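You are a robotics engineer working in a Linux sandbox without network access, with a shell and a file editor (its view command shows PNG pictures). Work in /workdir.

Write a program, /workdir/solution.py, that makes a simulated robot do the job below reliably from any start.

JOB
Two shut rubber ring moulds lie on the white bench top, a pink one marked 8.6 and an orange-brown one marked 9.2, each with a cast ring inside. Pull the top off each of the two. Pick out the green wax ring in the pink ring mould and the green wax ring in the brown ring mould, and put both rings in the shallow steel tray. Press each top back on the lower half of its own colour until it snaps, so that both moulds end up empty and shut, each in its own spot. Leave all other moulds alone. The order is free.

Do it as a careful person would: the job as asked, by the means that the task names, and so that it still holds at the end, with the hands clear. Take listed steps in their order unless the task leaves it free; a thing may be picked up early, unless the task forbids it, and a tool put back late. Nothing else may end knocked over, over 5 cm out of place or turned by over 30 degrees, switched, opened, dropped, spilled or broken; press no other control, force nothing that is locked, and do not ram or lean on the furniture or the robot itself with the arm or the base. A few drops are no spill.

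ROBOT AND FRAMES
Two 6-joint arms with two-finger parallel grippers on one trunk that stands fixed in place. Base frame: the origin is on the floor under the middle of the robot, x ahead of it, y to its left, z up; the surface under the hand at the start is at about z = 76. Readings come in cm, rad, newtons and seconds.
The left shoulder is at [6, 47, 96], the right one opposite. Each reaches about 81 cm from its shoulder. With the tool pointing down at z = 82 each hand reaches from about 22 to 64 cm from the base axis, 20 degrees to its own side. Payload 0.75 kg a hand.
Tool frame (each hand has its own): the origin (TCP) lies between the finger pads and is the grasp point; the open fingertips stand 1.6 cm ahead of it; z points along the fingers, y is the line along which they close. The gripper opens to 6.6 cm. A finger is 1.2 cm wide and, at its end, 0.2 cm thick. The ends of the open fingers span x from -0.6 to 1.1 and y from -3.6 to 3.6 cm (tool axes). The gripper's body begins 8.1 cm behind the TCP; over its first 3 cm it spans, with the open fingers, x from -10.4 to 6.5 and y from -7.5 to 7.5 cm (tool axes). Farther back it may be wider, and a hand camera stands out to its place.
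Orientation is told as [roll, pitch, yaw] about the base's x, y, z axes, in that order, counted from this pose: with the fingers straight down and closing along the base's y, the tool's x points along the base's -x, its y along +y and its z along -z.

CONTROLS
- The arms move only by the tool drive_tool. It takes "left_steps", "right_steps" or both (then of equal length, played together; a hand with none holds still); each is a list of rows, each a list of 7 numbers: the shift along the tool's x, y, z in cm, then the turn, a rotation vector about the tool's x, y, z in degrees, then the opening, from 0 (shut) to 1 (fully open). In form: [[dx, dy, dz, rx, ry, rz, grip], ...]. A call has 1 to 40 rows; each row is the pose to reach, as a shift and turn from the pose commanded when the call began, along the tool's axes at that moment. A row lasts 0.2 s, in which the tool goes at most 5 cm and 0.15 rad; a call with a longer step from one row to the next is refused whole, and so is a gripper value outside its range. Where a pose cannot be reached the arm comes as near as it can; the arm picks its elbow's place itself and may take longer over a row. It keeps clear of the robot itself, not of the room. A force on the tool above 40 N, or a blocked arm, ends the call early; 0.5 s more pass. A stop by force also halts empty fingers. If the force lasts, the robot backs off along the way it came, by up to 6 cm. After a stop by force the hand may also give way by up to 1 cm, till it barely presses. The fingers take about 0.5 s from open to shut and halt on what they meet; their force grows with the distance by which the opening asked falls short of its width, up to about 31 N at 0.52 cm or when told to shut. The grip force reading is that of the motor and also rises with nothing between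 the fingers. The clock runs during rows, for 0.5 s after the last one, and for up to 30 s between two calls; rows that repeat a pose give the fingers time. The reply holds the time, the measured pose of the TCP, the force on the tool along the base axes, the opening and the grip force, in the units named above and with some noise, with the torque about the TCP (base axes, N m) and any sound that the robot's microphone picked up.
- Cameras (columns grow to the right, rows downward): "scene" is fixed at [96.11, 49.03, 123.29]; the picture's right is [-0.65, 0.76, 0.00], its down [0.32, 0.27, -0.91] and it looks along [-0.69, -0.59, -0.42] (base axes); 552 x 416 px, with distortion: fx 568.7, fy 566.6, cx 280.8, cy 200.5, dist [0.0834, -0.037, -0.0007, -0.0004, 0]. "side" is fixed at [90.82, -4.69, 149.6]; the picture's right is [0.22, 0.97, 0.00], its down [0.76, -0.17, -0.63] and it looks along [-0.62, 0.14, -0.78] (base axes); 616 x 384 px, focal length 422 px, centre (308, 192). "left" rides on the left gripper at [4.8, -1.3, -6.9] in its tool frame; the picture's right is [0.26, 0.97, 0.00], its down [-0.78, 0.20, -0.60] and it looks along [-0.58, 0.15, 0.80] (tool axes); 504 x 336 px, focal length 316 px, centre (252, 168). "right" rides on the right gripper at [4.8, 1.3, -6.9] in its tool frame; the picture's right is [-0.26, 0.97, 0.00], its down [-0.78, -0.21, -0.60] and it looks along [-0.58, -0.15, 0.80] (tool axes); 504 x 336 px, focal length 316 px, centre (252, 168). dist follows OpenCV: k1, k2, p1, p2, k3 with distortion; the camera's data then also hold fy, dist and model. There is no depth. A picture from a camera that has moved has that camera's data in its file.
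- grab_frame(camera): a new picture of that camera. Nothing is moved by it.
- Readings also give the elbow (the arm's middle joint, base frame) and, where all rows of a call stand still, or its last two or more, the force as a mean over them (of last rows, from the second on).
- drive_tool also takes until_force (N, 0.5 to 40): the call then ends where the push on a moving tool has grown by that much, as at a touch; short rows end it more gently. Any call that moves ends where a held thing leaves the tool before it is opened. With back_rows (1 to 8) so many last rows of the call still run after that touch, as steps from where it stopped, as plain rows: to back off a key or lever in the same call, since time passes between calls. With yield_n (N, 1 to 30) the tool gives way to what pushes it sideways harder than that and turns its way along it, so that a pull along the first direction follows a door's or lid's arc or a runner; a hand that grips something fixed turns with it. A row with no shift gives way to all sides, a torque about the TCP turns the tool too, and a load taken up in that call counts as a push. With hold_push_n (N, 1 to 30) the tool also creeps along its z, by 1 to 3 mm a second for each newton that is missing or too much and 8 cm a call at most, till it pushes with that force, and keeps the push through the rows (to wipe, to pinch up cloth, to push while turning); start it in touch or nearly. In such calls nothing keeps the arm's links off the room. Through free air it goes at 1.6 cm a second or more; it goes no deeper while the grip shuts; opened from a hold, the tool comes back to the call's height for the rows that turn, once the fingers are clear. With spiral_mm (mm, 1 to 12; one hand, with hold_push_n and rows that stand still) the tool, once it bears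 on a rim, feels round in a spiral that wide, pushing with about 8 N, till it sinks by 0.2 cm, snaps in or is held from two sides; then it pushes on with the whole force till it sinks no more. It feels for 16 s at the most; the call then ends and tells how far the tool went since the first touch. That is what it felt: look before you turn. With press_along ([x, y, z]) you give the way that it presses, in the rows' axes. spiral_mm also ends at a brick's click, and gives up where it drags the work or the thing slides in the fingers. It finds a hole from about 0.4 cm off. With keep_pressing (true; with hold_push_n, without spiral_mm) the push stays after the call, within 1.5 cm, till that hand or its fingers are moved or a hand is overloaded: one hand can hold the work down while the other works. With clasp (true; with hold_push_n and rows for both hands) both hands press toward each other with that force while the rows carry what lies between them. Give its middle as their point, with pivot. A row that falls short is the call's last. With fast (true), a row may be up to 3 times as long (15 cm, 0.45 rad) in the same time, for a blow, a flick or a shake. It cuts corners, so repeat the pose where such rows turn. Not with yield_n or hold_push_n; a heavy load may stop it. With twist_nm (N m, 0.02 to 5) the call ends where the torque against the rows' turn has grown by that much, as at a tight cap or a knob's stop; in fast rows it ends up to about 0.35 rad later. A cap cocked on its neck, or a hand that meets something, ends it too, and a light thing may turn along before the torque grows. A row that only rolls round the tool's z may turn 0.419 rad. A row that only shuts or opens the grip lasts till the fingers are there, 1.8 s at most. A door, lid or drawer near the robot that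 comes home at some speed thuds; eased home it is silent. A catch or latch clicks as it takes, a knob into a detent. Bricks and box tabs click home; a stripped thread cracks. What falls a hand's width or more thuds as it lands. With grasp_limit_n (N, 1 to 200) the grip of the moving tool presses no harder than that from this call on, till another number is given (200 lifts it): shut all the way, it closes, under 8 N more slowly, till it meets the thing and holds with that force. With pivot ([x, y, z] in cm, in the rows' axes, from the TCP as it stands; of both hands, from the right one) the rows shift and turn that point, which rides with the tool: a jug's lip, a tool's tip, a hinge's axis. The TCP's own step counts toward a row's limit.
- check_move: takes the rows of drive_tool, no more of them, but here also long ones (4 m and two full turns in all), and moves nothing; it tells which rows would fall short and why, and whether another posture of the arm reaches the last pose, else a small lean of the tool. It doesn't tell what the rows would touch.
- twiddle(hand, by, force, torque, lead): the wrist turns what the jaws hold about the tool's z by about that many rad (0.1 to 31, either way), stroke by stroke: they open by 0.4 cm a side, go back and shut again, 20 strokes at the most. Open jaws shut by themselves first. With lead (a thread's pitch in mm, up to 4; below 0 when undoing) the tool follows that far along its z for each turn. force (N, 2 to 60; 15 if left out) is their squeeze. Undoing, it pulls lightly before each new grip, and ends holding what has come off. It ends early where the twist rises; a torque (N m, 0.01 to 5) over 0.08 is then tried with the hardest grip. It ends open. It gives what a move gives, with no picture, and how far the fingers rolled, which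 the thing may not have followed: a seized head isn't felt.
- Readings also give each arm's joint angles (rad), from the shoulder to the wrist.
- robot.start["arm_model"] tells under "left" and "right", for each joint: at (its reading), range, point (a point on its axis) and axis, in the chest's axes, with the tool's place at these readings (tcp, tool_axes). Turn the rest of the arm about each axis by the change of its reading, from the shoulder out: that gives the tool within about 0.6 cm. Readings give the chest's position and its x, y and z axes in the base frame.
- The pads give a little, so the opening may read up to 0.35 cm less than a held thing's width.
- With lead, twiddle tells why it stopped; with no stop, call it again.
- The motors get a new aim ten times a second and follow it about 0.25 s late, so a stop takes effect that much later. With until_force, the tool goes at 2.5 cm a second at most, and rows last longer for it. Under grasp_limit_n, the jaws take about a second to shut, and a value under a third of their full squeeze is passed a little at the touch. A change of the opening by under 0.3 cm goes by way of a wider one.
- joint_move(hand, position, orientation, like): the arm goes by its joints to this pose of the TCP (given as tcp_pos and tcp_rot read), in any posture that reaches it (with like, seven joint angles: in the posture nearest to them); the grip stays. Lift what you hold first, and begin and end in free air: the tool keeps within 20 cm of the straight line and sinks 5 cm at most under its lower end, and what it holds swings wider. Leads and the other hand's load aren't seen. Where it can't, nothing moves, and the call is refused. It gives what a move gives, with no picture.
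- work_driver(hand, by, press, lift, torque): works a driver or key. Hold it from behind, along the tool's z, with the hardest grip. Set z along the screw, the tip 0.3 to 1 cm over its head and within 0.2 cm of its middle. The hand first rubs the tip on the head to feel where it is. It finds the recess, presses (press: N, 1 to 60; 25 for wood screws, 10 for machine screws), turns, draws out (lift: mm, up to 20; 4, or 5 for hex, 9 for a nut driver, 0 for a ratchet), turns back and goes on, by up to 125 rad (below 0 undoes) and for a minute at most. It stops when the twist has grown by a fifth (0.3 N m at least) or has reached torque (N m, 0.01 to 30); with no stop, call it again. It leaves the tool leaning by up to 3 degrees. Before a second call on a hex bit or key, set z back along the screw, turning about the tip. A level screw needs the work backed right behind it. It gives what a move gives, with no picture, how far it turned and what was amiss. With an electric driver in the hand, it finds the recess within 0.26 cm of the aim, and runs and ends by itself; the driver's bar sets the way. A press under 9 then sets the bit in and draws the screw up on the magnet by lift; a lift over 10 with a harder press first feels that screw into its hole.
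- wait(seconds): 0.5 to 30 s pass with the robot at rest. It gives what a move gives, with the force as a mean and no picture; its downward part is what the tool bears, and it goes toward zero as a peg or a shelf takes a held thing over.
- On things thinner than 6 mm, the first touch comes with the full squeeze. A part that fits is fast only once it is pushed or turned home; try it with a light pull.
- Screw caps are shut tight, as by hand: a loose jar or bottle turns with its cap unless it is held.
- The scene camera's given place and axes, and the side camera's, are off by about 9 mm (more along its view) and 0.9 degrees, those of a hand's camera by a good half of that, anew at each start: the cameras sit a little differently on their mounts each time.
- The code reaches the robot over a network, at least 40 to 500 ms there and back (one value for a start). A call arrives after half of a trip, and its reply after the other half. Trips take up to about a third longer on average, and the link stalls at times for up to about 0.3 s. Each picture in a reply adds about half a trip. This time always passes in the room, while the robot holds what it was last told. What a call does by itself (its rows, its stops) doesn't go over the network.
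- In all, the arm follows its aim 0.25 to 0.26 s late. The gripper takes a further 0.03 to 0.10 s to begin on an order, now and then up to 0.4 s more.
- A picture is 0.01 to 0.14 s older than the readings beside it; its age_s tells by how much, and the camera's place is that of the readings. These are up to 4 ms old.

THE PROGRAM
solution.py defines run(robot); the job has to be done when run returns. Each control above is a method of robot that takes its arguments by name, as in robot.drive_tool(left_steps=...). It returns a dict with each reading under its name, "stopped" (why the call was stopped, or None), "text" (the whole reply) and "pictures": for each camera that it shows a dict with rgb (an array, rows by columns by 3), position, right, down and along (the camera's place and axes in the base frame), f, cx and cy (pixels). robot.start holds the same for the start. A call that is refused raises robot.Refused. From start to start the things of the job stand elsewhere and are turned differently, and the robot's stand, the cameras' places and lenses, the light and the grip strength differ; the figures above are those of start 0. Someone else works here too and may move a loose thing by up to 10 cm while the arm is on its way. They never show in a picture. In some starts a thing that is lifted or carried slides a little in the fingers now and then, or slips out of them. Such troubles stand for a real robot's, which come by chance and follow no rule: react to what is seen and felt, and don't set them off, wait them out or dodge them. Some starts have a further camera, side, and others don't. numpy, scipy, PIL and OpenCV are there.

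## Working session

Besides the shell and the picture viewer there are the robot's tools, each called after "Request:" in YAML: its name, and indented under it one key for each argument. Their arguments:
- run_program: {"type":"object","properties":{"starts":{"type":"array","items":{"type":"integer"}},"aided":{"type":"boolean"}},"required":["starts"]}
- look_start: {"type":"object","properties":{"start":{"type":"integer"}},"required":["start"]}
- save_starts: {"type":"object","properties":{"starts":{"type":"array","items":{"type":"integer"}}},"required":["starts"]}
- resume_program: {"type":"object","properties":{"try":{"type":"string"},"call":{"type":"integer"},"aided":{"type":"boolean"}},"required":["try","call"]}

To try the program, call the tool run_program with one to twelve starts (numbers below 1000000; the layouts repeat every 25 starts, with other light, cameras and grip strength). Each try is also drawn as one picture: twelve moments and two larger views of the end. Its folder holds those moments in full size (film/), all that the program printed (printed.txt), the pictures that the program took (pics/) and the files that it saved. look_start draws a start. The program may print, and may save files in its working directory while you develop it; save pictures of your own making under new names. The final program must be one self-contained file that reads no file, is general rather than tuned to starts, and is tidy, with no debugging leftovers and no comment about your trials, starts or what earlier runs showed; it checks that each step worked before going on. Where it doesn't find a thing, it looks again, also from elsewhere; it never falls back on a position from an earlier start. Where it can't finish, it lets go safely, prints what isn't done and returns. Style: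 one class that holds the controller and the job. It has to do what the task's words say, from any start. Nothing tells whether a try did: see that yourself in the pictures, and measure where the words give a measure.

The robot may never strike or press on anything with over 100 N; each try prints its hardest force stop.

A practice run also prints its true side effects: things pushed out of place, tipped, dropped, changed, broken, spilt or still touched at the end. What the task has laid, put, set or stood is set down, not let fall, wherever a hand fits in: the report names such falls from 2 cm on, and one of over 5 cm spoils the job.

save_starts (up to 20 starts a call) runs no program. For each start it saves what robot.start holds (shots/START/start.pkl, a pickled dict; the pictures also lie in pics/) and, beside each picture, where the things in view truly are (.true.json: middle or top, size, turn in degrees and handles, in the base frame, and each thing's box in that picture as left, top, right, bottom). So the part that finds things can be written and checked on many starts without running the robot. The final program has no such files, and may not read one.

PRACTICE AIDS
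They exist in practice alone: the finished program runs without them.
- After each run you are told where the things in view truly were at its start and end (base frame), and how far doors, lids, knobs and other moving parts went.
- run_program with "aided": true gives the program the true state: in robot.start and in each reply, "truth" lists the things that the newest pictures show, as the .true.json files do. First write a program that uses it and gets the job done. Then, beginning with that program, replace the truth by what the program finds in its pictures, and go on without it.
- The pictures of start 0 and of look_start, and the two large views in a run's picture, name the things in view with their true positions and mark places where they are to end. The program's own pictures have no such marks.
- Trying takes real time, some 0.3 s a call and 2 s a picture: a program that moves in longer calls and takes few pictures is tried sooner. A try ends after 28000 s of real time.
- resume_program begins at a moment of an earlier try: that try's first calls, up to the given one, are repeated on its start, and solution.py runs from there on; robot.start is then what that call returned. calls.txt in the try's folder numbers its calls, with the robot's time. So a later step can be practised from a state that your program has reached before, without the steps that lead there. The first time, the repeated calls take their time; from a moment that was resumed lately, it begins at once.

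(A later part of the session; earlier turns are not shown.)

```bash
cd /workdir; cat dev/src/c_find.py dev/src/c_more.py
```

```text
def face(view, frame, height):
    """A part's upper face, unwarped to one pixel a mm, with its length along the columns."""
    x, y = np.meshgrid(np.linspace(-3, 3, 61), np.linspace(-2, 2, 41))
    return sample(view["rgb"], project(view, apply(frame, np.dstack([x, y, np.full_like(x, height)]))))


def sprue_signs(view, frame, kind):
    """How plainly each end of a part shows the mark of the sprue end: the top's yellow dot or the lower's groove."""
    patch = face(view, frame, HEIGHT[kind])
    if kind == "lower":
        red = patch[..., 0] + 1
        return [1 - red[18:23, end].mean(1).min() / min(red[11:14, end].mean(), red[27:30, end].mean())
                for end in (slice(2, 9), slice(52, 59))]
    yellow = cv2.blur(patch[..., 1] / (patch[..., 0] + 1), (3, 3))
    return [2 * (yellow[16:25, end].max() - np.median(yellow)) for end in (slice(12, 23), slice(38, 49))]


def find_part(view, colour, kind, guess, rough=False):
    """A part's pose on the bench, or None. With rough, the camera's own pose is only known to some cm."""
    for spot, blob in sorted(rubber_patches(view, colour), key=lambda patch: np.linalg.norm(patch[0] - guess[:3, 3])):
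        directions = outline_rays(view, blob)
        for turn in (0, 90, 45, -45) if len(directions) >= 50 else ():
            start = flat(*spot[:2], BENCH, heading_of(guess) + turn)
            frame, misfit = fit_part([(view, directions)], start, HEIGHT[kind], *((2, 5) if rough else (0.06, 0.2)))
            shown = visible(view, project(view, apply(frame, box_points(kind) + (0, 0, HEIGHT[kind])))).mean()
            if np.mean(np.abs(misfit) < 1.5) < 0.75 or shown < 0.6 or abs(frame[2, 3] - BENCH) > (4 if rough else 0.5):
                continue
            dotted = max(sprue_signs(view, frame, "top")) > 0.2 and not has_wax(view, frame)
            if kind != "whole" and dotted != (kind == "top"):
                break
            back, front = sprue_signs(view, frame, kind)
            expected = np.sign(frame[:3, 0] @ guess[:3, 0])
            return frame if front - back + 0.15 * expected > 0 else frame @ flat(0, 0, 0, 180)
    return None


def find_dot(view, colour):
    """The ray to a top's yellow dot, or None."""
    rubber = sum((blob for _, blob in rubber_patches(view, colour)), np.zeros(view["hidden"].shape, np.float32))
    rubber = cv2.erode(rubber, np.ones((11, 11), np.uint8))
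    red, green, blue = np.moveaxis(cv2.GaussianBlur(view["rgb"], (0, 0), 1), 2, 0)
    light = cv2.blur(red * rubber, (41, 41)) / (cv2.blur(rubber, (41, 41)) + 1e-3) + 1
    yellow = rubber * (green > 0.72 * red) * (green < 0.97 * red) * (green - blue) / light
    return rays(view, np.unravel_index(yellow.argmax(), yellow.shape)[::-1]) if yellow.max() > 0.27 else None


def find_halves(views, colour, guess):
    """The poses of a mould's lower half and top, which may lie on each other, from two views; or None."""
    dots = [find_dot(view, colour) for view in views]
    if any(dot is None for dot in dots):
        return None
    across = [np.eye(3) - np.outer(dot, dot) for dot in dots]
    dot = np.linalg.pinv(sum(across)) @ sum(one @ view["pose"][:3, 3] for one, view in zip(across, views))
    outlines = [(view, np.concatenate([outline_rays(view, blob, np.inf) for _, blob in rubber_patches(view, colour)]))
                for view in views]
    masks = [rubber_mask(view, colour) for view in views]

    def best_fit(starts, kind, *freedom):
        fits = []
        for start in starts:
            frame, misfit = fit_part(outlines, start, HEIGHT[kind], *freedom, scales=(3.0, 1.0))
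            spill = sum((silhouette(view, frame, kind) & ~mask & ~view["hidden"]).sum() for view, mask in zip(views, masks))
            fits.append((np.sum(np.abs(misfit) < 2) - spill / 20, frame, misfit))
        return max(fits, key=lambda fit: fit[0])[1:]

    level, _ = best_fit([flat(*dot, turn) @ pose(-DOT[colour]) for turn in range(0, 360, 20)], "top", 0.1, 6, 0.05)
    top, _ = best_fit([flat(*dot, heading_of(level) + turn) @ pose(rotation=spin((roll, pitch, 0))) @ pose(-DOT[colour])
                       for turn in (0, 180) for roll in (-0.3, 0, 0.3) for pitch in (-0.25, 0, 0.25)], "top", 0.1, 6, 0.05)
    outlines = [(view, directions[miss_distance(view["pose"][:3, 3], directions, top, HEIGHT["top"]) > 0.2])
                for view, directions in outlines]
    rest = [on_level(view, np.argwhere(blob).mean(0)[::-1], BENCH + 1) for view, mask in zip(views, masks)
            for blob in blobs(mask & ~silhouette(view, top, "top"), 300)]
    starts = [flat(*spot[:2], BENCH, heading_of(guess) + turn) for spot in rest if in_zone(spot) for turn in (0, 60, -60)]
    lower, misfit = best_fit([levelled(guess), levelled(top)] + starts, "lower", 0.06, 0.2, 8)
    LOG('heap', FS(lower), FS(top), apply(np.linalg.inv(top), dot), np.sum(np.abs(misfit) < 2.5), len(misfit))
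    if np.linalg.norm(apply(top, DOT[colour]) - dot) > 0.7 or np.sum(np.abs(misfit) < 2.5) < max(30, 0.6 * len(misfit)):
        return None
    return lower if lower[:3, 0] @ guess[:3, 0] > 0 else lower @ flat(0, 0, 0, 180), top


def in_zone(point):
    return np.all((ZONE[0] < point[:2]) & (point[:2] < ZONE[1]))


def rubber_patches(view, colour):
    """The middles and masks of the mould-sized patches of a colour within the arms' reach."""
    patches = [(on_level(view, np.argwhere(blob).mean(0)[::-1], BENCH + 1.5), blob)
               for blob in blobs(rubber_mask(view, colour), 60)]
    return [(spot, blob) for spot, blob in patches
            if in_zone(spot) and 12 < blob.sum() / pixels_per_cm(view, spot) ** 2 < 140]


def wax_mask(rgb):
    red, green, blue = np.moveaxis(cv2.GaussianBlur(rgb, (0, 0), 0.8), 2, 0)
    return (green > 0.85 * red) & (green > 1.1 * blue + 2) & (green < 190)


def has_wax(view, frame):
    return wax_mask(face(view, frame, HEIGHT["lower"])).sum() > 50


def fit_arms(arms, mounts, sightings, frames):
    """The joints' offsets and the cameras' mounts that make all sightings of the shut moulds agree.

    Also returns the moulds' poses and the worst sighting's misfit in cm."""
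    def unpack(values):
        offsets, cameras = {}, {}
        for hand, own in zip(HANDS, values[:18].reshape(2, 9)):
            offsets[hand] = own[:6]
            cameras[hand] = pose(rotation=spin(own[6:])) @ mounts[hand]
        return offsets, cameras, {colour: flat(*frame[:2, 3] + change[:2], BENCH, heading_of(frame) + change[2])
                                  for (colour, frame), change in zip(frames.items(), values[18:].reshape(-1, 3))}

    def misses(values):
        offsets, cameras, places = unpack(values)
        for hand, joints, colour, directions in sightings:
            camera = forward(arms[hand], joints + offsets[hand])[0] @ np.linalg.inv(FINGERTIPS) @ cameras[hand]
            yield miss_distance(camera[:3, 3], directions @ camera[:3, :3].T, places[colour], HEIGHT["whole"])

    def misfit(values, scale):
        off = np.concatenate(list(misses(values))) / scale
        return np.r_[0.3 * np.sign(off) * np.sqrt(np.log1p(off ** 2)), values / spread]

    spread = np.array([0.03, 0.02, 0.02, 0.05, 0.05, 0.07, 0.004, 0.004, 0.004] * 2 + [5, 5, 20] * len(frames))
    values = np.zeros(len(spread))
    for scale in (0.6, 0.1):
        values = least_squares(misfit, values, args=(scale,), x_scale=spread, max_nfev=12, ftol=1e-4).x
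    return *unpack(values), max(np.percentile(np.abs(off), 75) for off in misses(values))


def unwarp(view, image, frame, half, cell):
    """What an image shows on a square of a frame's xy plane, with x along the columns and cell cm to a pixel."""
    plane = view["lens"] @ (np.linalg.inv(view["pose"]) @ frame)[:3, [0, 1, 3]]
    plane = plane @ [[cell, 0, -half], [0, cell, -half], [0, 0, 1]]
    size = 2 * round(half / cell) + 1
    return cv2.warpPerspective(image.astype(np.float32), plane, (size, size),
                               flags=cv2.INTER_LINEAR | cv2.WARP_INVERSE_MAP)


def find_tray(view, middle, half=36, cell=0.2):
    """The pose at which the tray's rim and bottom edges fit the picture best, and how well (0 to 1)."""
    grey = np.log(cv2.GaussianBlur(view["rgb"].mean(2), (0, 0), 0.6) + 15)
    shown = cv2.erode(1 - view["hidden"].astype(np.uint8), np.ones((7, 7), np.uint8), borderValue=0)
    best = None, 0
    for heading in range(0, 180, 2):
        sides = 0
        for level in (TRAY_RIM, TRAY_FLOOR / 2):
            plane = flat(*middle[:2], BENCH + level, heading)
            slopes = np.abs(np.gradient(cv2.GaussianBlur(unwarp(view, grey, plane, half, cell), (3, 3), 0)))
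            seen = unwarp(view, shown, plane, half, cell) > 0.9
            support = []
            for axis, length, apart in ((0, TRAY_LENGTH, TRAY_WIDTH), (1, TRAY_WIDTH, TRAY_LENGTH)):
                edge = np.where(seen, np.clip((slopes[axis] - 3 * slopes[1 - axis]) / 0.03, 0, 1), np.float32(0.3))
                line = cv2.blur(edge, (round(length / cell), 1)[::1 - 2 * axis])
                support += [np.roll(line, way * round((apart / 2 - 0.15) / cell), axis) for way in (-1, 1)]
            sides = sides + np.array(support) / 2
        score = (sides.mean(0) + sides.min(0)) / 2
        row, column = np.unravel_index(score.argmax(), score.shape)
        if score.max() > best[1]:
            best = flat(*middle[:2], BENCH, heading) @ pose((column * cell - half, row * cell - half, 0)), score.max()
    return best


def find_rings(view, middle, half=12, cell=0.1):
    """The wax rings that lie level with a point: frames in the middle of the band, with x along the stem."""
    plane = flat(*middle, 0)
    wax = unwarp(view, wax_mask(view["rgb"]) & ~view["hidden"], plane, half, cell)
    grid = np.dstack(np.meshgrid(*[np.arange(-3.5, 3.51, cell)] * 2, 0))
    headings, scores = range(0, 360, 8), []
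    for heading in headings:
        x, y, _ = np.moveaxis(apply(flat(0, 0, 0, -heading), grid), 2, 0)
        band = (np.hypot(x - np.clip(x, -0.15, 0.1), y) < 1.17) & (np.hypot(x - 0.1, y) > 0.8)
        shape = (band | (x > 1) & (x < 2.9) & (np.abs(y) < 0.2)).astype(np.float32)
        around = cv2.filter2D(wax, -1, cv2.dilate(shape, np.ones((11, 11), np.uint8)))
        scores.append(cv2.filter2D(wax, -1, shape) / np.sqrt(shape.sum() * np.maximum(around, 1)))
    score, rings = np.max(scores, 0), []
    while score.max() > RTH:
        row, column = np.unravel_index(score.argmax(), score.shape)
        heading = headings[np.argmax([one[row, column] for one in scores])]
        rings.append((plane @ flat(column * cell - half, row * cell - half, 0, heading), score.max()))
        cv2.circle(score, (int(column), int(row)), round(3 / cell), 0, -1)
    return rings


RTH = 0.45


def silhouette(view, frame, kind):
    corners = np.array(list(itertools.product((-0.5, 0.5), (-0.5, 0.5), (0, 1)))) * SIZE[kind]
    hull = cv2.convexHull(np.round(project(view, apply(frame, corners))).astype(np.int32))
    return cv2.fillConvexPoly(np.zeros(view["hidden"].shape, np.uint8), hull, 1) > 0
```

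```bash
cd /workdir; cat dev/src/d_control.py dev/src/e_look.py
```

```text
# ---------------------------------------------------------------- controller and job

class MouldJob:
    def __init__(self, robot):
        self.robot, self.reply, self.heard = robot, robot.start, ""
        self.arm = {hand: make_arm(robot.start, hand) for hand in HANDS}
        self.command = {hand: read_pose(robot.start, hand) for hand in HANDS}
        self.width = dict.fromkeys(HANDS, FULL_OPENING)
        self.offsets = {hand: np.zeros(6) for hand in HANDS}
        self.mount = {hand: np.linalg.inv(self.command[hand]) @ camera_pose(robot.start["pictures"][hand])
                      for hand in HANDS}
        self.place, self.home, self.ring = {}, {}, {}
        self.ring_state = dict.fromkeys(COLOURS, "inside")
        self.fast = set()

    # ------------------------------------------------------------ moving

    def joints(self, hand):
        angles = np.array(self.reply[hand + "_joint angles"])[JOINTS]
        return inverse(self.arm[hand], read_pose(self.reply, hand) @ FINGERTIPS, angles)

    def where(self, hand):
        return forward(self.arm[hand], self.joints(hand) + self.offsets[hand])[0]

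    def opening(self, hand):
        return self.reply[hand + "_opening"]

    def aim(self, hand, joints, ways=0, push=0):
        """The tool pose to command for these joint angles.

        It makes up for the sag and for the friction of joints that turn these ways, and adds a downward push (N)."""
        arm = self.arm[hand]
        lever = -forward(arm, joints)[1][2] / 100
        ahead = (ways * (FRICTION[0] + FRICTION[1] * lever) - SAG[0] - SAG[1] * lever) / 1000 + push * lever / STIFFNESS
        return forward(arm, joints + ahead)[0] @ np.linalg.inv(FINGERTIPS)

    def drive(self, hand, commands, **options):
        """Command these tool poses one after the other."""
        steps = [self.command[hand]]
        for command in commands:
            distance, angle = gap(steps[-1], command)
            count = int(max(distance / 4.8, angle / 0.145)) + 1
            steps += [between(steps[-1], command, (k + 1) / count) for k in range(count)]
        for first in range(1, len(steps), 20):
            batch = steps[first:first + 20]
            rows = [[*step[:3, 3], *np.degrees(spin_of(step[:3, :3])), self.width[hand] / FULL_OPENING]
                    for step in np.linalg.inv(self.command[hand]) @ batch]
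            self.reply = self.robot.drive_tool(**{hand + "_steps": np.array(rows).tolist()}, **options)
            self.heard += str(self.reply.get("heard") or "")
            self.command[hand] = batch[-1]
            if self.reply["stopped"]:
                self.command = {each: read_pose(self.reply, each) for each in HANDS}
                raise RuntimeError(f"the {hand} arm was stopped: {self.reply['stopped']}")

    def move(self, hand, *targets, step=3.0, hold=0, push=0):
        """Go through these hand poses in straight lines."""
        arm, offsets = self.arm[hand], self.offsets[hand]
        here, commands, ways = self.where(hand), [], np.zeros(6)
        joints = passed = self.joints(hand)
        for target in targets:
            distance, angle = gap(here, target)
            count = int(max(distance / step, angle / 0.125)) + 1
            for k in range(count):
                waypoint = between(here, target, (k + 1) / count)
                joints = inverse(arm, waypoint, joints + offsets) - offsets
                if gap(forward(arm, joints + offsets)[0], waypoint)[0] > 0.3:
                    raise RuntimeError(f"the {hand} arm cannot reach {waypoint[:3, 3].round()}")
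                turning = np.abs(joints - passed) > LEAST_TURN
                ways, passed = np.where(turning, np.sign(joints - passed), ways), np.where(turning, joints, passed)
                commands.append(self.aim(hand, joints, ways, push))
            here = target
        self.drive(hand, commands + commands[-1:] * hold)

    def settle(self, hand, target, within=0.1, step=3.0):
        """Go to a pose in free air and correct what is left."""
        for _ in range(5):
            self.move(hand, target, step=step)
            if np.linalg.norm((self.where(hand) - target)[:3, 3] * (1, 1, 0.3)) < within:
                break

    def travel(self, hand, target, height=BENCH + 9):
        """Go up, across and down."""
        first, last = (raised(end, max(0, height - end[2, 3])) for end in (self.where(hand), target))
        self.move(hand, first, *route(self.arm[hand], first, last), target, hold=1)

    def stay(self, hand, push=0, **options):
        """Rest where the hand is, with no strain on the joints but that of a push."""
        self.drive(hand, [self.aim(hand, self.joints(hand), push=push)] * 3, **options)

    def grip(self, hand, width, force=200, push=0):
        self.width[hand] = width
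        self.stay(hand, push, grasp_limit_n=force)
        return self.opening(hand)

    def reset(self, hand, target):
        """Give a hand a pose outright, so that its commanded pose is known."""
        tool = target @ np.linalg.inv(FINGERTIPS)
        angles = Rotation.from_matrix(tool[:3, :3] @ np.diag([-1.0, 1.0, -1.0])).as_euler("xyz")
        self.reply = self.robot.joint_move(hand=hand, position=tool[:3, 3].tolist(), orientation=angles.tolist(),
                                           like=self.reply[hand + "_joint angles"])
        self.command[hand] = tool

    def park(self, hand):
        shoulder = self.arm[hand]["points"][1]
        side = np.sign(shoulder[1])
        rest = grasp((shoulder[0] + 28, shoulder[1] - 13 * side, BENCH + 16), -30 * side, 0)
        if gap(self.where(hand), rest)[0] > 2:
            self.travel(hand, rest)

    # ------------------------------------------------------------ looking

    def picture(self, camera):
        return self.robot.grab_frame(camera=camera)["pictures"][camera]

    def view(self, hand, picture=None):
        tool = self.where(hand) @ np.linalg.inv(FINGERTIPS)
        view = make_view(picture or self.picture(hand), tool @ self.mount[hand])
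        view["hidden"] = finger_mask(view, tool, self.opening(hand))
        return view

    def glance(self):
        """Note roughly where the tray and the moulds are, from the fixed cameras and then from the hands."""
        views = [make_view(self.picture(camera)) for camera in self.robot.start["pictures"] if camera not in HANDS]
        for hand, y in (("right", -5), ("left", 5), ("right", -20), ("left", 20), (None, 0)):
            spots = {colour: [spot for view in views for spot, _ in rubber_patches(view, colour)] for colour in COLOURS}
            tray, score = max((find_tray(view, ZONE.mean(0)) for view in views), key=lambda fit: fit[1])
            if all(spots.values()) and score > (0.55 if hand else 0):
                break
            if not hand:
                raise RuntimeError("the two moulds are not to be seen")
            views.append(self.look_at(hand, np.array([ZONE[:, 0].mean(), y, BENCH]), 0, 0, 24))
        self.place[TRAY] = tray
        for colour, own in spots.items():
            spot = min(own, key=lambda one: np.linalg.norm(own - one, axis=1).clip(0, 6).sum())
            self.place[colour, "whole"] = flat(*spot[:2], BENCH, 0)

    def nearer_hands(self, point):
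        return sorted(HANDS, key=lambda hand: np.linalg.norm(point - self.arm[hand]["points"][1]))

    def look_at(self, hand, point, turn=0, lean=-10, distance=10):
        """Aim a hand's camera at a point, leaning more where the reach asks for it; returns its view."""
        arm = self.arm[hand]
        for share, extra in ((1, 0), (1, 10), (0.7, 20), (0.5, 30), (0.2, 40), (0, 50)):
            target = viewpoint(grasp(point, bearing(arm, point) + share * turn, min(lean + extra, 30)), distance)
            if in_reach(arm, target):
                if self.width[other(hand)] == FULL_OPENING:
                    self.park(other(hand))
                self.travel(hand, target, BENCH + 6)
                return self.view(hand)
        raise RuntimeError(f"the {hand} camera cannot get over {point.round()}")

    def sight(self, view, colour, kind, rough=False):
        frame = find_part(view, colour, kind, self.place[colour, kind], rough)
        if frame is not None:
            self.place[colour, kind] = frame
        return frame

    def fit_cameras(self):
        for hand in HANDS:
            self.reset(hand, raised(self.where(hand), 1))
            self.park(hand)
        for hand in HANDS:
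            fits, rest = [], self.where(hand)
            for turn in (0, 30, -30):
                self.travel(hand, grasp(rest[:3, 3] + (2, 0, -5), stance(self.arm[hand], rest)[0] + turn, -15))
                fits.append(fit_mount(self.picture(hand), self.mount[hand], self.opening(hand)))
                if fits[-1][1] > 0.85:
                    break
            self.mount[hand] = max(fits, key=lambda fit: fit[1])[0]

    def fit_joints(self):
        """Look at the moulds from several sides, and learn from that how far each joint's reading is off."""
        sightings = []
        for hand in HANDS:
            near, far = sorted(COLOURS, key=lambda colour: np.linalg.norm(
                self.place[colour, "whole"][:3, 3] - self.arm[hand]["points"][1]))
            for colour, turn, lean, distance in ((near, 0, -20, 13), (near, -80, 0, 9), (near, 0, 25, 10),
                                                 (near, 80, 0, 9), (far, 0, 0, 10)):
                view = self.look_at(hand, apply(self.place[colour, "whole"], (0, 0, 2)), turn, lean, distance)
                frame = self.sight(view, colour, "whole", rough=True)
                if frame is not None:
                    self.place[colour, "whole"] = flat(*frame[:2, 3], BENCH, heading_of(frame))
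                    directions = np.concatenate([outline_rays(view, blob) for blob in blobs(rubber_mask(view, colour), 400)])
                    fitting = np.abs(miss_distance(view["pose"][:3, 3], directions, frame, HEIGHT["whole"])) < 0.1
                    sightings.append((hand, self.joints(hand), colour, directions[fitting][::2] @ view["pose"][:3, :3]))
        offsets, mounts, frames, worst = fit_arms(self.arm, self.mount, sightings,
                                                  {colour: self.place[colour, "whole"] for colour in COLOURS})
        LOG('calib', len(sightings), worst, {h: np.degrees(o) for h, o in offsets.items()}, {c: (f[:3, 3], heading_of(f)) for c, f in frames.items()})
        if len(sightings) < 9 or worst > 0.3:
            raise RuntimeError("the views of the moulds do not agree")
        self.offsets, self.mount = offsets, mounts
        self.place.update({(colour, "whole"): frame for colour, frame in frames.items()})
        self.home = frames

    def take_stock(self, colour):
        """Find out anew where a mould's halves are."""
        last = self.place.get((colour, "whole"), self.place.get((colour, "lower")))
        for sweep, turns in ((0, (-40, 40)), (0, (0, 80)), (-12, (-80, 0)), (12, (-20, 60))):
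            middle = last[:3, 3] + (0, sweep, 1.5)
            view = self.look_at(self.nearer_hands(middle)[0], middle, np.mean(turns), -5, 22)
            spots = [spot for spot, _ in rubber_patches(view, colour)]
            if not spots:
                continue
            middle, distance = np.mean(spots, 0), min(10 + 0.7 * np.ptp(spots, axis=0).max(), 22)
            views = [self.look_at(self.nearer_hands(middle)[0], middle, turn, -5, distance) for turn in turns]
            wholes = [find_part(view, colour, "whole", last) for view in views]
            if all(whole is not None for whole in wholes):
                LOG('stock', colour, "'whole'", FS(wholes[0]))
                return self.note(colour, whole=wholes[0])
            halves = find_halves(views, colour, last)
            if halves:
                self.fast.discard(colour)
                return self.note(colour, lower=halves[0], top=halves[1])
        raise RuntimeError(f"the halves of the {colour} mould are not to be seen")

    def note(self, colour, **parts):
        self.place = {key: frame for key, frame in self.place.items() if key[0] != colour}
        self.place.update({(colour, kind): frame for kind, frame in parts.items()})

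    def seek_tray(self, hand):
        """Find the tray from a hand's own side of the bench, where it leaves room for the other hand."""
        side = np.sign(self.arm[hand]["points"][1, 1])
        middle = self.place[TRAY][:3, 3]
        for turn, offset in ((40, 0), (25, 0), (40, -9), (30, 9)):
            frame, score = find_tray(self.look_at(hand, middle + (offset, 0, 0), -side * turn, 15, 33), middle, 24)
            LOG('tray', FS(frame), score)
            if score > (0.35 if same_spot(frame, self.place[TRAY]) else 0.5):
                last = self.place[TRAY]
                self.place[TRAY] = frame if frame[:3, 0] @ last[:3, 0] > 0 else frame @ flat(0, 0, 0, 180)
                for colour in self.delivered() if not same_spot(frame, last) else ():
                    self.ring[colour] = self.place[TRAY] @ np.linalg.inv(last) @ self.ring[colour]
                return frame
        raise RuntimeError("the tray is not to be seen")

    def delivered(self):
        return {colour for colour in COLOURS if self.ring_state[colour] == "in the tray"}

    def level_at(self, point):
        """The height of what a ring would lie on there."""
        return BENCH + max([TRAY_FLOOR if key == TRAY else HEIGHT[key[1]] for key, frame in self.place.items()
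                            if margin_inside(frame, key[1], point) > 0], default=0)

    def sight_ring(self, view, colour):
        """Note where a ring lies, if the picture shows one that is not the other mould's."""
        last, rings = self.ring[colour], []
        for ring, score in find_rings(view, (*last[:2, 3], BENCH + 1.2)):
            pixel = project(view, ring[:3, 3])
            level = self.level_at(ring[:3, 3])
            ring = flat(*on_level(view, pixel, level + 0.3)[:2], level, heading_of(ring))
            LOG('   ring', FS(ring), score)
            if all(gap(ring, self.ring[own])[0] > 1.5 for own in self.delivered() - {colour}):
                rings.append(ring)
        ring = min(rings, key=lambda one: gap(one, last)[0], default=None)
        lower = self.sight(view, colour, "lower") if (colour, "lower") in self.place else None
        if lower is not None and has_wax(view, lower) and (ring is None or near(ring, lower @ CAVITY, 0.5, 20)):
            self.ring[colour], self.ring_state[colour] = lower @ CAVITY, "inside"
            return True
        if ring is not None:
            in_tray = margin_inside(self.place[TRAY], "tray", apply(ring, RING_POINTS)) > 0.5
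            self.ring[colour], self.ring_state[colour] = ring, "in the tray" if in_tray else "loose"
        return ring is not None

    def seek_ring(self, colour):
        """Look for a ring where it was last, from more and more sides."""
        spot = self.ring[colour][:3, 3]
        for hand, (turn, distance) in itertools.product(self.nearer_hands(spot), ((0, 10), (45, 16), (-45, 16))):
            if self.sight_ring(self.look_at(hand, spot, turn, -15, distance), colour):
                return
        self.ring_state[colour] = "lost"
        raise RuntimeError(f"the ring of the {colour} mould is not to be seen")
```

```bash
cd /workdir; cat dev/src/f_job.py
```

```text
    # ------------------------------------------------------------ planning

    def room(self, points, *ignored):
        """The least distance from these points to the tray and the mould parts."""
        return min(box_distance(frame, key[1], points).min() for key, frame in self.place.items() if key not in ignored)

    def effort(self, hand, target, *ignored, width=FULL_OPENING):
        """How awkward a hand pose is: infinite if it is out of reach or touches something."""
        arm = self.arm[hand]
        if not all(in_reach(arm, one) for one in (target, raised(target, 3), raised(viewpoint(target, 5.5), 1))):
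            return np.inf
        room = self.room(apply(target, hand_points(width)), *ignored)
        strain = max(0, stretch(arm, target) - 53) ** 2 / 3 + max(0, twist(arm, target) - 100) / 15
        return strain + 8 * max(0, 1 - room) if room > 0.1 else np.inf

    def crowding(self, frame, *ignored):
        """How bad a spot is for a mould part: it should be on the bench's near, bare strip and clear of other things."""
        points = apply(frame, box_points("top"))
        room = self.room(points, *ignored)
        if room < 2.4 or points[:, 0].min() < BENCH_EDGE + 1:
            return np.inf
        farthest = max(home[0, 3] for home in self.home.values())
        return 3 * max(0, 3.2 - room) + 1.5 * max(0, frame[0, 3] - farthest)

    def choose_grip(self, key, target, then=None):
        """The hand and its pose on a part with which it can take the part to a target and, if possible, farther."""
        options = []
        for hand, end, lean, along in itertools.product(HANDS, (0, 180), (-26, -10, 10, 25), (0.2, -1.6, 1.6, -2.7, 2.7)):
            hold = flat(0, 0, 0, end) @ grasp((along, 0, 0.72), 0, lean)
            effort = max(self.effort(hand, frame @ hold, key) for frame in (self.place[key], target))
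            if then is not None and self.effort(hand, then @ hold, key) == np.inf:
                effort += 8
            options.append((effort + (lean + 26) / 5 + 3 * abs(along), hand, hold))
        return cheapest(options, f"no hand can move the {key[0]} mould's {key[1]} part")

    def nearby(self, key):
        """Poses near a part's own to which it could be moved, each with its cost."""
        now = self.place[key]
        for x, y, turn in itertools.product((0, -3, 3, -6), (0, -3, 3, -7, 7, -12, 12), range(-90, 91, 15)):
            frame = flat(now[0, 3] + x, now[1, 3] + y, BENCH, heading_of(now) + turn)
            cost = 12 + np.hypot(x, y) / 3 + abs(turn) / 30 + self.crowding(frame, key) if x or y or turn else 0
            if cost < np.inf:
                yield cost, frame

    def choose_split(self, colour):
        """Where a mould is best opened, which hand holds it there, and both hands' poses on it."""
        key, options = (colour, "whole"), []
        for (cost, frame), holder, end in itertools.product(self.nearby(key), HANDS, (0, 180)):
            holds = [flat(0, 0, 0, end) @ hold for hold in (grasp((-2, 0, 0.75), 0, 42), grasp((0.2, 0, 2.5), 0, -26))]
            effort = sum(self.effort(hand, frame @ hold, key) for hand, hold in zip((holder, other(holder)), holds))
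            options.append((cost + effort, frame, holder, holds))
        return cheapest(options, f"there is no room to open the {colour} mould")

    def choose_emptying(self, colour):
        """Where a lower half should lie for upright fingers to get at its ring."""
        key = colour, "lower"
        options = [(cost + self.effort(hand, frame @ CAVITY @ grasp((0, 0, 0), end, 0), key), frame)
                   for (cost, frame), hand, end in itertools.product(self.nearby(key), HANDS, (0, 180))]
        return cheapest(options, f"there is no room to empty the {colour} mould")[0]

    def free_spots(self, colour):
        """Spots for a top round its lower half, each with its cost."""
        key = colour, "top"
        now, lower = levelled(self.place[key]), levelled(self.place[colour, "lower"])
        for direction, distance in itertools.product(range(0, 360, 15), (8.5, 10, 12)):
            frame = flat(*apply(lower @ flat(0, 0, 0, direction), (distance, 0, 0)), heading_of(now))
            yield self.crowding(frame, key) + gap(frame, now)[0] / 2, frame

    def choose_spot(self, hand, colour, hold, away=None):
        """A free spot for a top in the hand; if a direction is given, on that side of its lower half."""
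        lower = self.place[colour, "lower"]
        options = [(cost + self.effort(hand, frame @ hold, (colour, "top")), frame) for cost, frame in self.free_spots(colour)
                   if away is None or (frame - lower)[:3, 3] @ away > 2]
        return cheapest(options, f"there is no free spot for the {colour} top")[0]

    def choose_ring_grip(self, colour):
        options = []
        under = [key for key, frame in self.place.items() if margin_inside(frame, key[1], self.ring[colour][:3, 3]) > 0]
        for hand, end, turn, lean in itertools.product(HANDS, (0, 180), (0, -35, 35), (0, -15, 15, 30)):
            hold = grasp((0, 0, 0), end + turn, lean)
            effort = self.effort(hand, self.ring[colour] @ hold, *under, width=RING_OPENING)
            options.append((effort + 2 * abs(lean) + abs(turn) / 2 + end / 45, hand, hold))
        return cheapest(options, f"no hand can get at the ring of the {colour} mould")

    def choose_drop(self, hand, load):
        """The hand pose that lays a ring, given by points in the hand's frame, on a free part of the tray's floor."""
        tray, arm, options = self.place[TRAY], self.arm[hand], []
        taken = [point for colour in self.delivered() for point in apply(self.ring[colour], RING_POINTS)]
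        fingers = hand_points(RING_OPENING)
        outline = np.r_[load, fingers[fingers[:, 2] > -1.5]]
        for x, y, turn, lean in itertools.product(range(-5, 6), (-2, -1, 0, 1, 2), (0, -30, 30), range(0, 41, 10)):
            spot = apply(tray, (x, y, TRAY_FLOOR))
            target = grasp(spot, bearing(arm, spot) + turn, lean)
            target = raised(target, spot[2] - apply(target, load)[:, 2].min())
            points = apply(target, outline)
            margin = margin_inside(tray, "tray", points)
            if margin > 1.5 and in_reach(arm, target):
                spacing = min([np.hypot(*(points - point).T[:2]).min() for point in taken], default=2)
                cost = self.effort(hand, target, TRAY, width=RING_OPENING) / 5 + lean / 10 - 0.7 * abs(x)
                options.append((cost + 4 * max(0, 3 - margin) + 10 * max(0, 2 - spacing), target))
        return cheapest(options, f"the {hand} hand cannot reach into the tray")[0]

    # ------------------------------------------------------------ handling

    def approach(self, hand, key, hold):
        """Look at a part from just behind a grip on it; returns the hand's pose for that grip."""
        expected = self.place[key]
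        self.travel(hand, raised(viewpoint(expected @ hold, 5.5), 1), BENCH + 5)
        if self.sight(self.view(hand), *key) is None or not near(expected, self.place[key], 1.5, 15):
            raise RuntimeError(f"the {key[0]} mould's {key[1]} part is not seen where it was")
        return self.place[key] @ hold

    def clamp(self, hand, target, entry):
        self.settle(hand, entry, 0.25)
        self.settle(hand, target, 0.2, step=1)
        if abs(self.grip(hand, 0) - MOULD_WIDTH) > 0.3:
            raise RuntimeError(f"the {hand} hand has missed the mould")

    def carry(self, hand, target, load, *ignored):
        """Take a load, given by points in the hand's frame, over a pose, as low as the things on the way allow."""
        here, points = self.where(hand), np.r_[load, hand_points(self.opening(hand))]
        for height in np.arange(max(here[2, 3], target[2, 3] + 0.7), BENCH + 7, 0.2):
            first, last = (raised(end, height - end[2, 3]) for end in (here, target))
            path = route(self.arm[hand], first, last)
            swept = np.concatenate([apply(between(*leg, share), points) for leg in zip([first] + path, path)
                                    for share in np.linspace(0, 1, 7)])
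            if self.room(swept, *ignored) > 0.9:
                break
        self.move(hand, first, step=0.6)
        self.move(hand, *path, step=2)

    def release(self, hand, width=FULL_OPENING):
        self.stay(hand)
        self.grip(hand, width)
        self.move(hand, raised(self.where(hand), 4), step=2)
        if width < FULL_OPENING:
            self.grip(hand, FULL_OPENING)

    def set_down(self, hand, key, frame, hold):
        self.carry(hand, frame @ hold, apply(np.linalg.inv(hold), box_points(key[1])), key)
        self.move(hand, raised(frame @ hold, -0.15), step=0.6)
        self.place[key] = frame
        self.release(hand)

    def relocate(self, key, frame, look=True):
        hand, hold = self.choose_grip(key, frame)
        self.park(other(hand))
        target = self.approach(hand, key, hold) if look else self.place[key] @ hold
        if not look:
            self.travel(hand, raised(target, 5))
        self.clamp(hand, target, shifted(target, HEIGHT[key[1]] * self.place[key][:3, 2]))
        self.set_down(hand, key, frame, hold)

    def held_top(self, hand, colour, hold):
        """The hand's pose on the top that it holds, as its camera shows it."""
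        view, guess = self.view(hand), self.where(hand) @ np.linalg.inv(hold)
        area = silhouette(view, guess, "top")
        for blob in blobs(rubber_mask(view, colour), 5000):
            if blob[area].mean() > 0.6:
                frame, misfit = fit_part([(view, outline_rays(view, blob))], guess, HEIGHT["top"], 0.3, 2)
                LOG('   inhand', FS(guess), FS(frame), np.mean(np.abs(misfit) < 1.5))
                if np.mean(np.abs(misfit) < 1.5) > 0.7:
                    return np.linalg.inv(frame) @ self.where(hand)
        return None

    def lower_in_view(self, hand, colour, hold):
        """The share of a lower half's place, as seen past the top in the hand, that has the mould's colour."""
        view = self.view(hand)
        held = silhouette(view, self.where(hand) @ np.linalg.inv(SEAT @ hold), "whole")
        area = silhouette(view, self.place[colour, "lower"], "lower") & ~held & ~view["hidden"]
        share = rubber_mask(view, colour)[area].sum() / max(area.sum(), 1)
        LOG('   lower in view', area.sum(), share)
        return share

    def holding(self, hand):
        return self.width[hand] == 0 and self.opening(hand) > 1

    def let_go(self, hand):
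        """Set down what a hand holds, open it and draw it back."""
        target = self.where(hand)
        while self.holding(hand) and BENCH + 0.7 < target[2, 3] > self.where(hand)[2, 3] - 0.35:
            target = raised(target, -0.4)
            self.move(hand, target)
        if self.holding(hand):
            self.grip(hand, min(self.opening(hand) + 1.7, FULL_OPENING))
        if target[2, 3] < BENCH + 5:
            self.move(hand, self.where(hand) @ pose((0, 0, -4)), step=1.5)
        if self.width[hand] < FULL_OPENING:
            self.grip(hand, FULL_OPENING)
        self.park(hand)
        self.reset(hand, raised(self.where(hand), 0.3))

    # ------------------------------------------------------------ the job

    def split(self, colour):
        """Hold a mould's lower half down, pull the top off and lay it aside; first move the mould if the reach asks."""
        key = colour, "whole"
        frame, holder, (lower_hold, top_hold) = self.choose_split(colour)
        if not near(frame, self.place[key], 1, 5):
            return self.relocate(key, frame)
        puller = other(holder)
        self.park(puller)
        target = self.approach(holder, key, lower_hold)
        self.clamp(holder, target, target @ pose((0, 0, -3)))
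        self.stay(holder, push=12)
        target = self.approach(puller, key, top_hold)
        self.clamp(puller, target, raised(target, 1.5))
        target = self.where(puller)
        apart = target[2, 3] - self.where(holder)[2, 3]
        for pull in range(0, 21, 4):
            self.move(puller, raised(target, 1.2), step=0.4, hold=2, push=-pull)
            if self.where(puller)[2, 3] - self.where(holder)[2, 3] > apart + 0.9:
                break
        else:
            raise RuntimeError(f"the {colour} top has not come off")
        lower, hold = levelled(self.place[key]), np.linalg.inv(SEAT) @ top_hold
        self.note(colour, lower=lower, top=lower @ SEAT)
        away = -np.sign(lower_hold[0, 3]) * lower[:3, 0]
        self.move(puller, raised(shifted(target, 2.5 * away), 1.4), step=1)
        self.set_down(puller, (colour, "top"), self.choose_spot(puller, colour, hold, away), hold)
        self.park(puller)
        self.stay(holder)
        self.grip(holder, FULL_OPENING)
        self.move(holder, self.where(holder) @ pose((0, 0, -4)))

    def piled(self, colour):
        top = self.place[colour, "top"]
        return top[2, 3] > BENCH + 0.6 or self.room(apply(top, box_points("top")), (colour, "top")) < 1.8

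    def unpile(self, colour):
        """Lay a top aside that has come to lie on or against something."""
        spot = cheapest(self.free_spots(colour), f"there is no free spot for the {colour} top")[0]
        self.relocate((colour, "top"), spot, look=False)

    def move_ring(self, colour):
        """Pick a ring up and lay it in the tray, while the other hand's camera watches the tray."""
        if self.ring_state[colour] == "inside":
            self.ring[colour] = self.place[colour, "lower"] @ CAVITY
            frame = self.choose_emptying(colour)
            if not near(frame, self.place[colour, "lower"], 1, 5):
                return self.relocate((colour, "lower"), frame)
            self.ring[colour] = frame @ CAVITY
        hand, hold = self.choose_ring_grip(colour)
        self.seek_tray(other(hand))
        expected = self.ring[colour]
        self.travel(hand, raised(viewpoint(expected @ hold, 5.5), 1), BENCH + 5)
        if not self.sight_ring(self.view(hand), colour) or not near(expected, self.ring[colour], 1.5, 25):
            raise RuntimeError(f"the ring of the {colour} mould is not seen where it was")
        target, load = self.ring[colour] @ hold, apply(np.linalg.inv(hold), RING_POINTS)
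        drop = self.choose_drop(hand, load)
        self.grip(hand, RING_OPENING)
        self.settle(hand, raised(target, 1), 0.12)
        self.move(hand, raised(target, -0.1), step=0.3)
        if not 1.6 < self.grip(hand, 0, force=15, push=8) < 2.9:
            raise RuntimeError(f"the fingers have missed the ring of the {colour} mould")
        try:
            self.move(hand, raised(self.where(hand), 0.8), step=0.3)
            for _ in range(3):
                self.carry(hand, drop, load)
                if same_spot(self.place[TRAY], self.seek_tray(other(hand))):
                    break
                drop = self.choose_drop(hand, load)
            self.move(hand, raised(drop, 0.6), step=0.6)
            self.move(hand, raised(drop, -0.15), step=0.3)
        finally:
            self.ring[colour] = levelled(self.where(hand) @ np.linalg.inv(hold))
        self.release(hand, RING_OPENING)
        self.park(other(hand))
        self.seek_ring(colour)

    def shut(self, colour):
        """Take a top back to its lower half and press it on."""
        lower, top = (colour, "lower"), (colour, "top")
        hand, hold = self.choose_grip(top, self.place[lower] @ SEAT, self.home[colour] @ SEAT)
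        self.park(other(hand))
        self.approach(hand, lower, SEAT @ hold)
        target = self.approach(hand, top, hold)
        self.clamp(hand, target, raised(target, 1.5))
        seat = self.place[lower] @ SEAT
        end, side = np.sign((np.linalg.inv(seat) @ target)[:2, 3])
        self.carry(hand, seat @ pose((end, 3 * side, 0.4)) @ hold, apply(np.linalg.inv(hold), box_points("top")), top)
        seen = None
        if self.lower_in_view(hand, colour, hold) > 0.75:
            self.move(hand, raised(seat @ hold, 1), step=1.5, hold=1)
            seen = self.held_top(hand, colour, hold)
        if seen is None:
            self.set_down(hand, top, levelled(self.place[top]), hold)
            raise RuntimeError(f"the {colour} lower half is not seen under its top")
        self.settle(hand, raised(seat @ seen, 0.55), 0.07)
        for height in (0.35, 0.15, -0.05):
            self.move(hand, raised(seat @ seen, height))
        self.press(hand, colour, seen, side)

    def secure(self, colour):
        """Press on a top that already lies on its lower half."""
        key = colour, "whole"
        hand, hold = self.choose_grip(key, self.home[colour])
        self.park(other(hand))
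        target = self.approach(hand, key, SEAT @ hold)
        self.clamp(hand, target, raised(target, 1.5))
        self.note(colour, lower=self.place[key], top=self.place[key] @ SEAT)
        self.press(hand, colour, hold, 1)

    def press(self, hand, colour, hold, side):
        """Press a held top until it snaps and lift it: if the lower half comes along, set the mould in its spot."""
        self.heard = ""
        self.fast.discard(colour)
        for push in (6, 10, 14, 18):
            self.stay(hand, push)
            if "snap" in self.heard:
                break
        seat = self.where(hand) @ np.linalg.inv(hold)
        self.move(hand, raised(seat @ hold, 1.1), step=0.4)
        self.move(hand, raised(seat @ pose((0, 2.5 * side, 0)) @ hold, 1.1), step=1.5, hold=1)
        if self.lower_in_view(hand, colour, hold) > 0.25:
            self.place[colour, "top"] = self.where(hand) @ np.linalg.inv(hold)
            self.set_down(hand, (colour, "top"), self.choose_spot(hand, colour, hold), hold)
            raise RuntimeError(f"the {colour} top has not snapped on")
        key, spot = (colour, "whole"), self.home[colour]
        self.note(colour, whole=levelled(seat))
        if self.effort(hand, spot @ SEAT @ hold, key) == np.inf:
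            spot = self.place[key]
        self.heard = ""
        self.set_down(hand, key, spot, SEAT @ hold)
        if "pop" not in self.heard:
            self.fast.add(colour)
        self.approach(hand, key, SEAT @ hold)

    def next_step(self, colour):
        whole, ring = self.place.get((colour, "whole")), self.ring_state[colour]
        if whole is None and self.piled(colour):
            return self.unpile
        if ring == "inside" and whole is not None:
            return self.split
        if ring in ("inside", "loose"):
            return self.move_ring
        if whole is None:
            return self.shut
        return None if colour in self.fast and near(whole, self.home[colour], 1.5, 10) else self.secure

    def attempt(self, action, *arguments, tries=1):
        for _ in range(tries):
            try:
                action(*arguments)
                return True
            except (RuntimeError, self.robot.Refused) as trouble:
                print(trouble)
                LOG('TROUBLE', action.__name__, trouble)
        return False

    def clear_hands(self):
        for hand in sorted(HANDS, key=lambda hand: -self.where(hand)[2, 3]):
            self.attempt(self.let_go, hand, tries=3)

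    def prepare(self):
        self.fit_cameras()
        self.glance()
        self.fit_joints()

    def finish(self, colour):
        """Take a mould through its remaining steps; after a mishap, look anew and go on from what is seen."""
        for _ in range(MOST_STEPS):
            step = self.next_step(colour)
            if step is None:
                return
            LOG('STEP', colour, step.__name__); self.checkpoint(f"c{self.robot.n}")
            if not self.attempt(step, colour):
                self.clear_hands()
                if not self.attempt(self.take_stock, colour):
                    return
                if step == self.move_ring:
                    self.attempt(self.seek_ring, colour)

    def inspect(self, colour):
        self.take_stock(colour)
        if self.ring_state[colour] != "inside":
            self.seek_ring(colour)

    def work(self):
        if self.attempt(self.prepare, tries=3):
            for colour in COLOURS:
                self.finish(colour)
            self.attempt(self.seek_tray, "right")
            for colour in COLOURS:
                self.attempt(self.inspect, colour)
                self.finish(colour)
        self.clear_hands()
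        for colour in COLOURS:
            if colour not in self.delivered():
                print(f"Not done: the ring of the {colour} mould is not in the tray.")
            if colour not in self.fast or self.next_step(colour) == self.secure:
                print(f"Not done: the {colour} mould is not empty, shut and in its spot.")
```

```bash
cd /workdir; cat dev/lib.py dev/t14.py dev/sum.py dev/sh.py; ls runs | tail -20
```

```text
import pickle,glob,json,sys
from common import grid,load
open('/tmp/all.py','w').write(''.join(open(f).read() for f in sorted(glob.glob('/workdir/dev/src/*.py')))); exec(compile(open('/tmp/all.py').read(),'/tmp/all.py','exec'))
np.set_printoptions(precision=2,suppress=True,linewidth=170)
def shots(r): return pickle.load(open(glob.glob(f'/workdir/runs/{r}')[0]+'/shots.pkl','rb'))
def draw(im,view,frame,h,col=(0,255,0),L=6.8,W=5.0):
    P=apply(frame,[[a*L/2,b*W/2,z] for z in(0,h) for a,b in((1,1),(1,-1),(-1,-1),(-1,1))]); u=np.clip(np.round(project(view,P)),-5000,5000).astype(int)
    for i in range(4):
        for a,b in((i,(i+1)%4),(4+i,4+(i+1)%4),(i,i+4)): cv2.line(im,tuple(map(int,u[a])),tuple(map(int,u[b])),col,1)
def LOG(*a): print(*a)
def runfile(r,n): return pickle.load(open(glob.glob(f'/workdir/runs/{r}')[0]+f'/{n}.pkl','rb'))
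def sview(s):
    tool=s['hand']@np.linalg.inv(FINGERTIPS); v=make_view(s['pic'],tool@s['mount']); v['hidden']=finger_mask(v,tool,s['read'][s['cam']+'_opening']); return v
def FS(f): return None if f is None else f"{f[:3,3]} h{heading_of(f):.1f} t{tilt_of(f):.1f}"
from lib import *
import time
b=shots('017_start104')
for i,j in ((28,29),(29,30),(28,30)):
    t=time.process_time(); find_halves([sview(b[i]),sview(b[j])],'pink',flat(40,14,76,45)); print(time.process_time()-t)
print([(t['name'],t['centre'],t['yaw'],t['tilt']) for t in b[28]['truth'] if 'mould' in t['name']])
b=shots('017_start111')
for i,j in ((16,19),(19,20),(17,20)):
    find_halves([sview(b[i]),sview(b[j])],'brown',flat(36,-7,76,45))
import sys,glob,re
for d in sorted(glob.glob(f'/workdir/runs/{sys.argv[1]}*'),key=lambda d:int(re.findall(r'start(\d+)',d)[0])):
    out=[]; t='0'
    for l in open(d+'/log.txt'):
        w=l.split()
        if not w: continue
        if re.match(r'^\d+\.\d$',w[0]):
            t=w[0]
            for s in('snap','pop','thud','click','crack'):
                if s in l: out.append(f"<{s}{'@'+w[1].split('/')[-1] if w[1] not in('grip','stay') else ''}{w[3] if w[1]=='stay' else ''}>")
        elif w[0]=='calib': out.append(f"cal{w[1]}:{float(w[2]):.2f}")
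        elif w[0]=='STEP': out.append(f"|{w[1][0]}:{w[2]}")
        elif w[0]=='TROUBLE': out.append(f"\n    !!{t} "+' '.join(w[1:])[:110]+'\n   ')
        elif w[0]=='tray': out.append(f"tr{float(w[-1]):.2f}")
        elif w[0]=='ring': out.append(f"r{float(w[-1]):.2f}")
        elif w[0]=='inhand': out.append(f"ih{float(w[-1]):.2f}")
        elif w[0]=='lower': out.append(f"lv{float(w[-1]):.2f}")
        elif w[0]=='stock': out.append('stock'+''.join(k[0] for k in re.findall(r"'(whole|lower|top)'",l)))
        elif w[0] in('heap','NOTE'): out.append('['+l.strip()[:150]+']')
        elif 'Error' in w[0]: out.append('\nCRASH '+l)
    print(d.split('/')[-1],' '.join(out).replace('0.','.'))
import sys; sys.path.insert(0,'/workdir/dev')
from common import *
run=glob.glob(f'/workdir/runs/{sys.argv[1]}*')[0]
S=pickle.load(open(run+'/shots.pkl','rb'))
sel=eval(sys.argv[2]) if len(sys.argv)>2 else range(len(S))
n=int(sys.argv[3]) if len(sys.argv)>3 else 3
k=float(sys.argv[4]) if len(sys.argv)>4 else 1
ims=[]
for i in sel:
    if i>=len(S): continue
    s=S[i]; im=s['pic']['rgb'][:,:,::-1].copy(); im=cv2.resize(im,None,fx=k,fy=k,interpolation=cv2.INTER_CUBIC if k>1 else cv2.INTER_AREA); cv2.putText(im,f"{i} {s['cam']} {s['tag']}",(5,18),0,0.55,(0,255,255),2); ims.append(im)
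cv2.imwrite('/workdir/view/s.png',grid(ims,n)); print(len(S))
011_start13
012_start13
013_start0
013_start7
013_start9
014_start13
015_start13
016_start1
016_start14
016_start6
017_start102
017_start103
017_start104
017_start105
017_start108
017_start110
017_start111
017_start112
017_start115
017_start116
```

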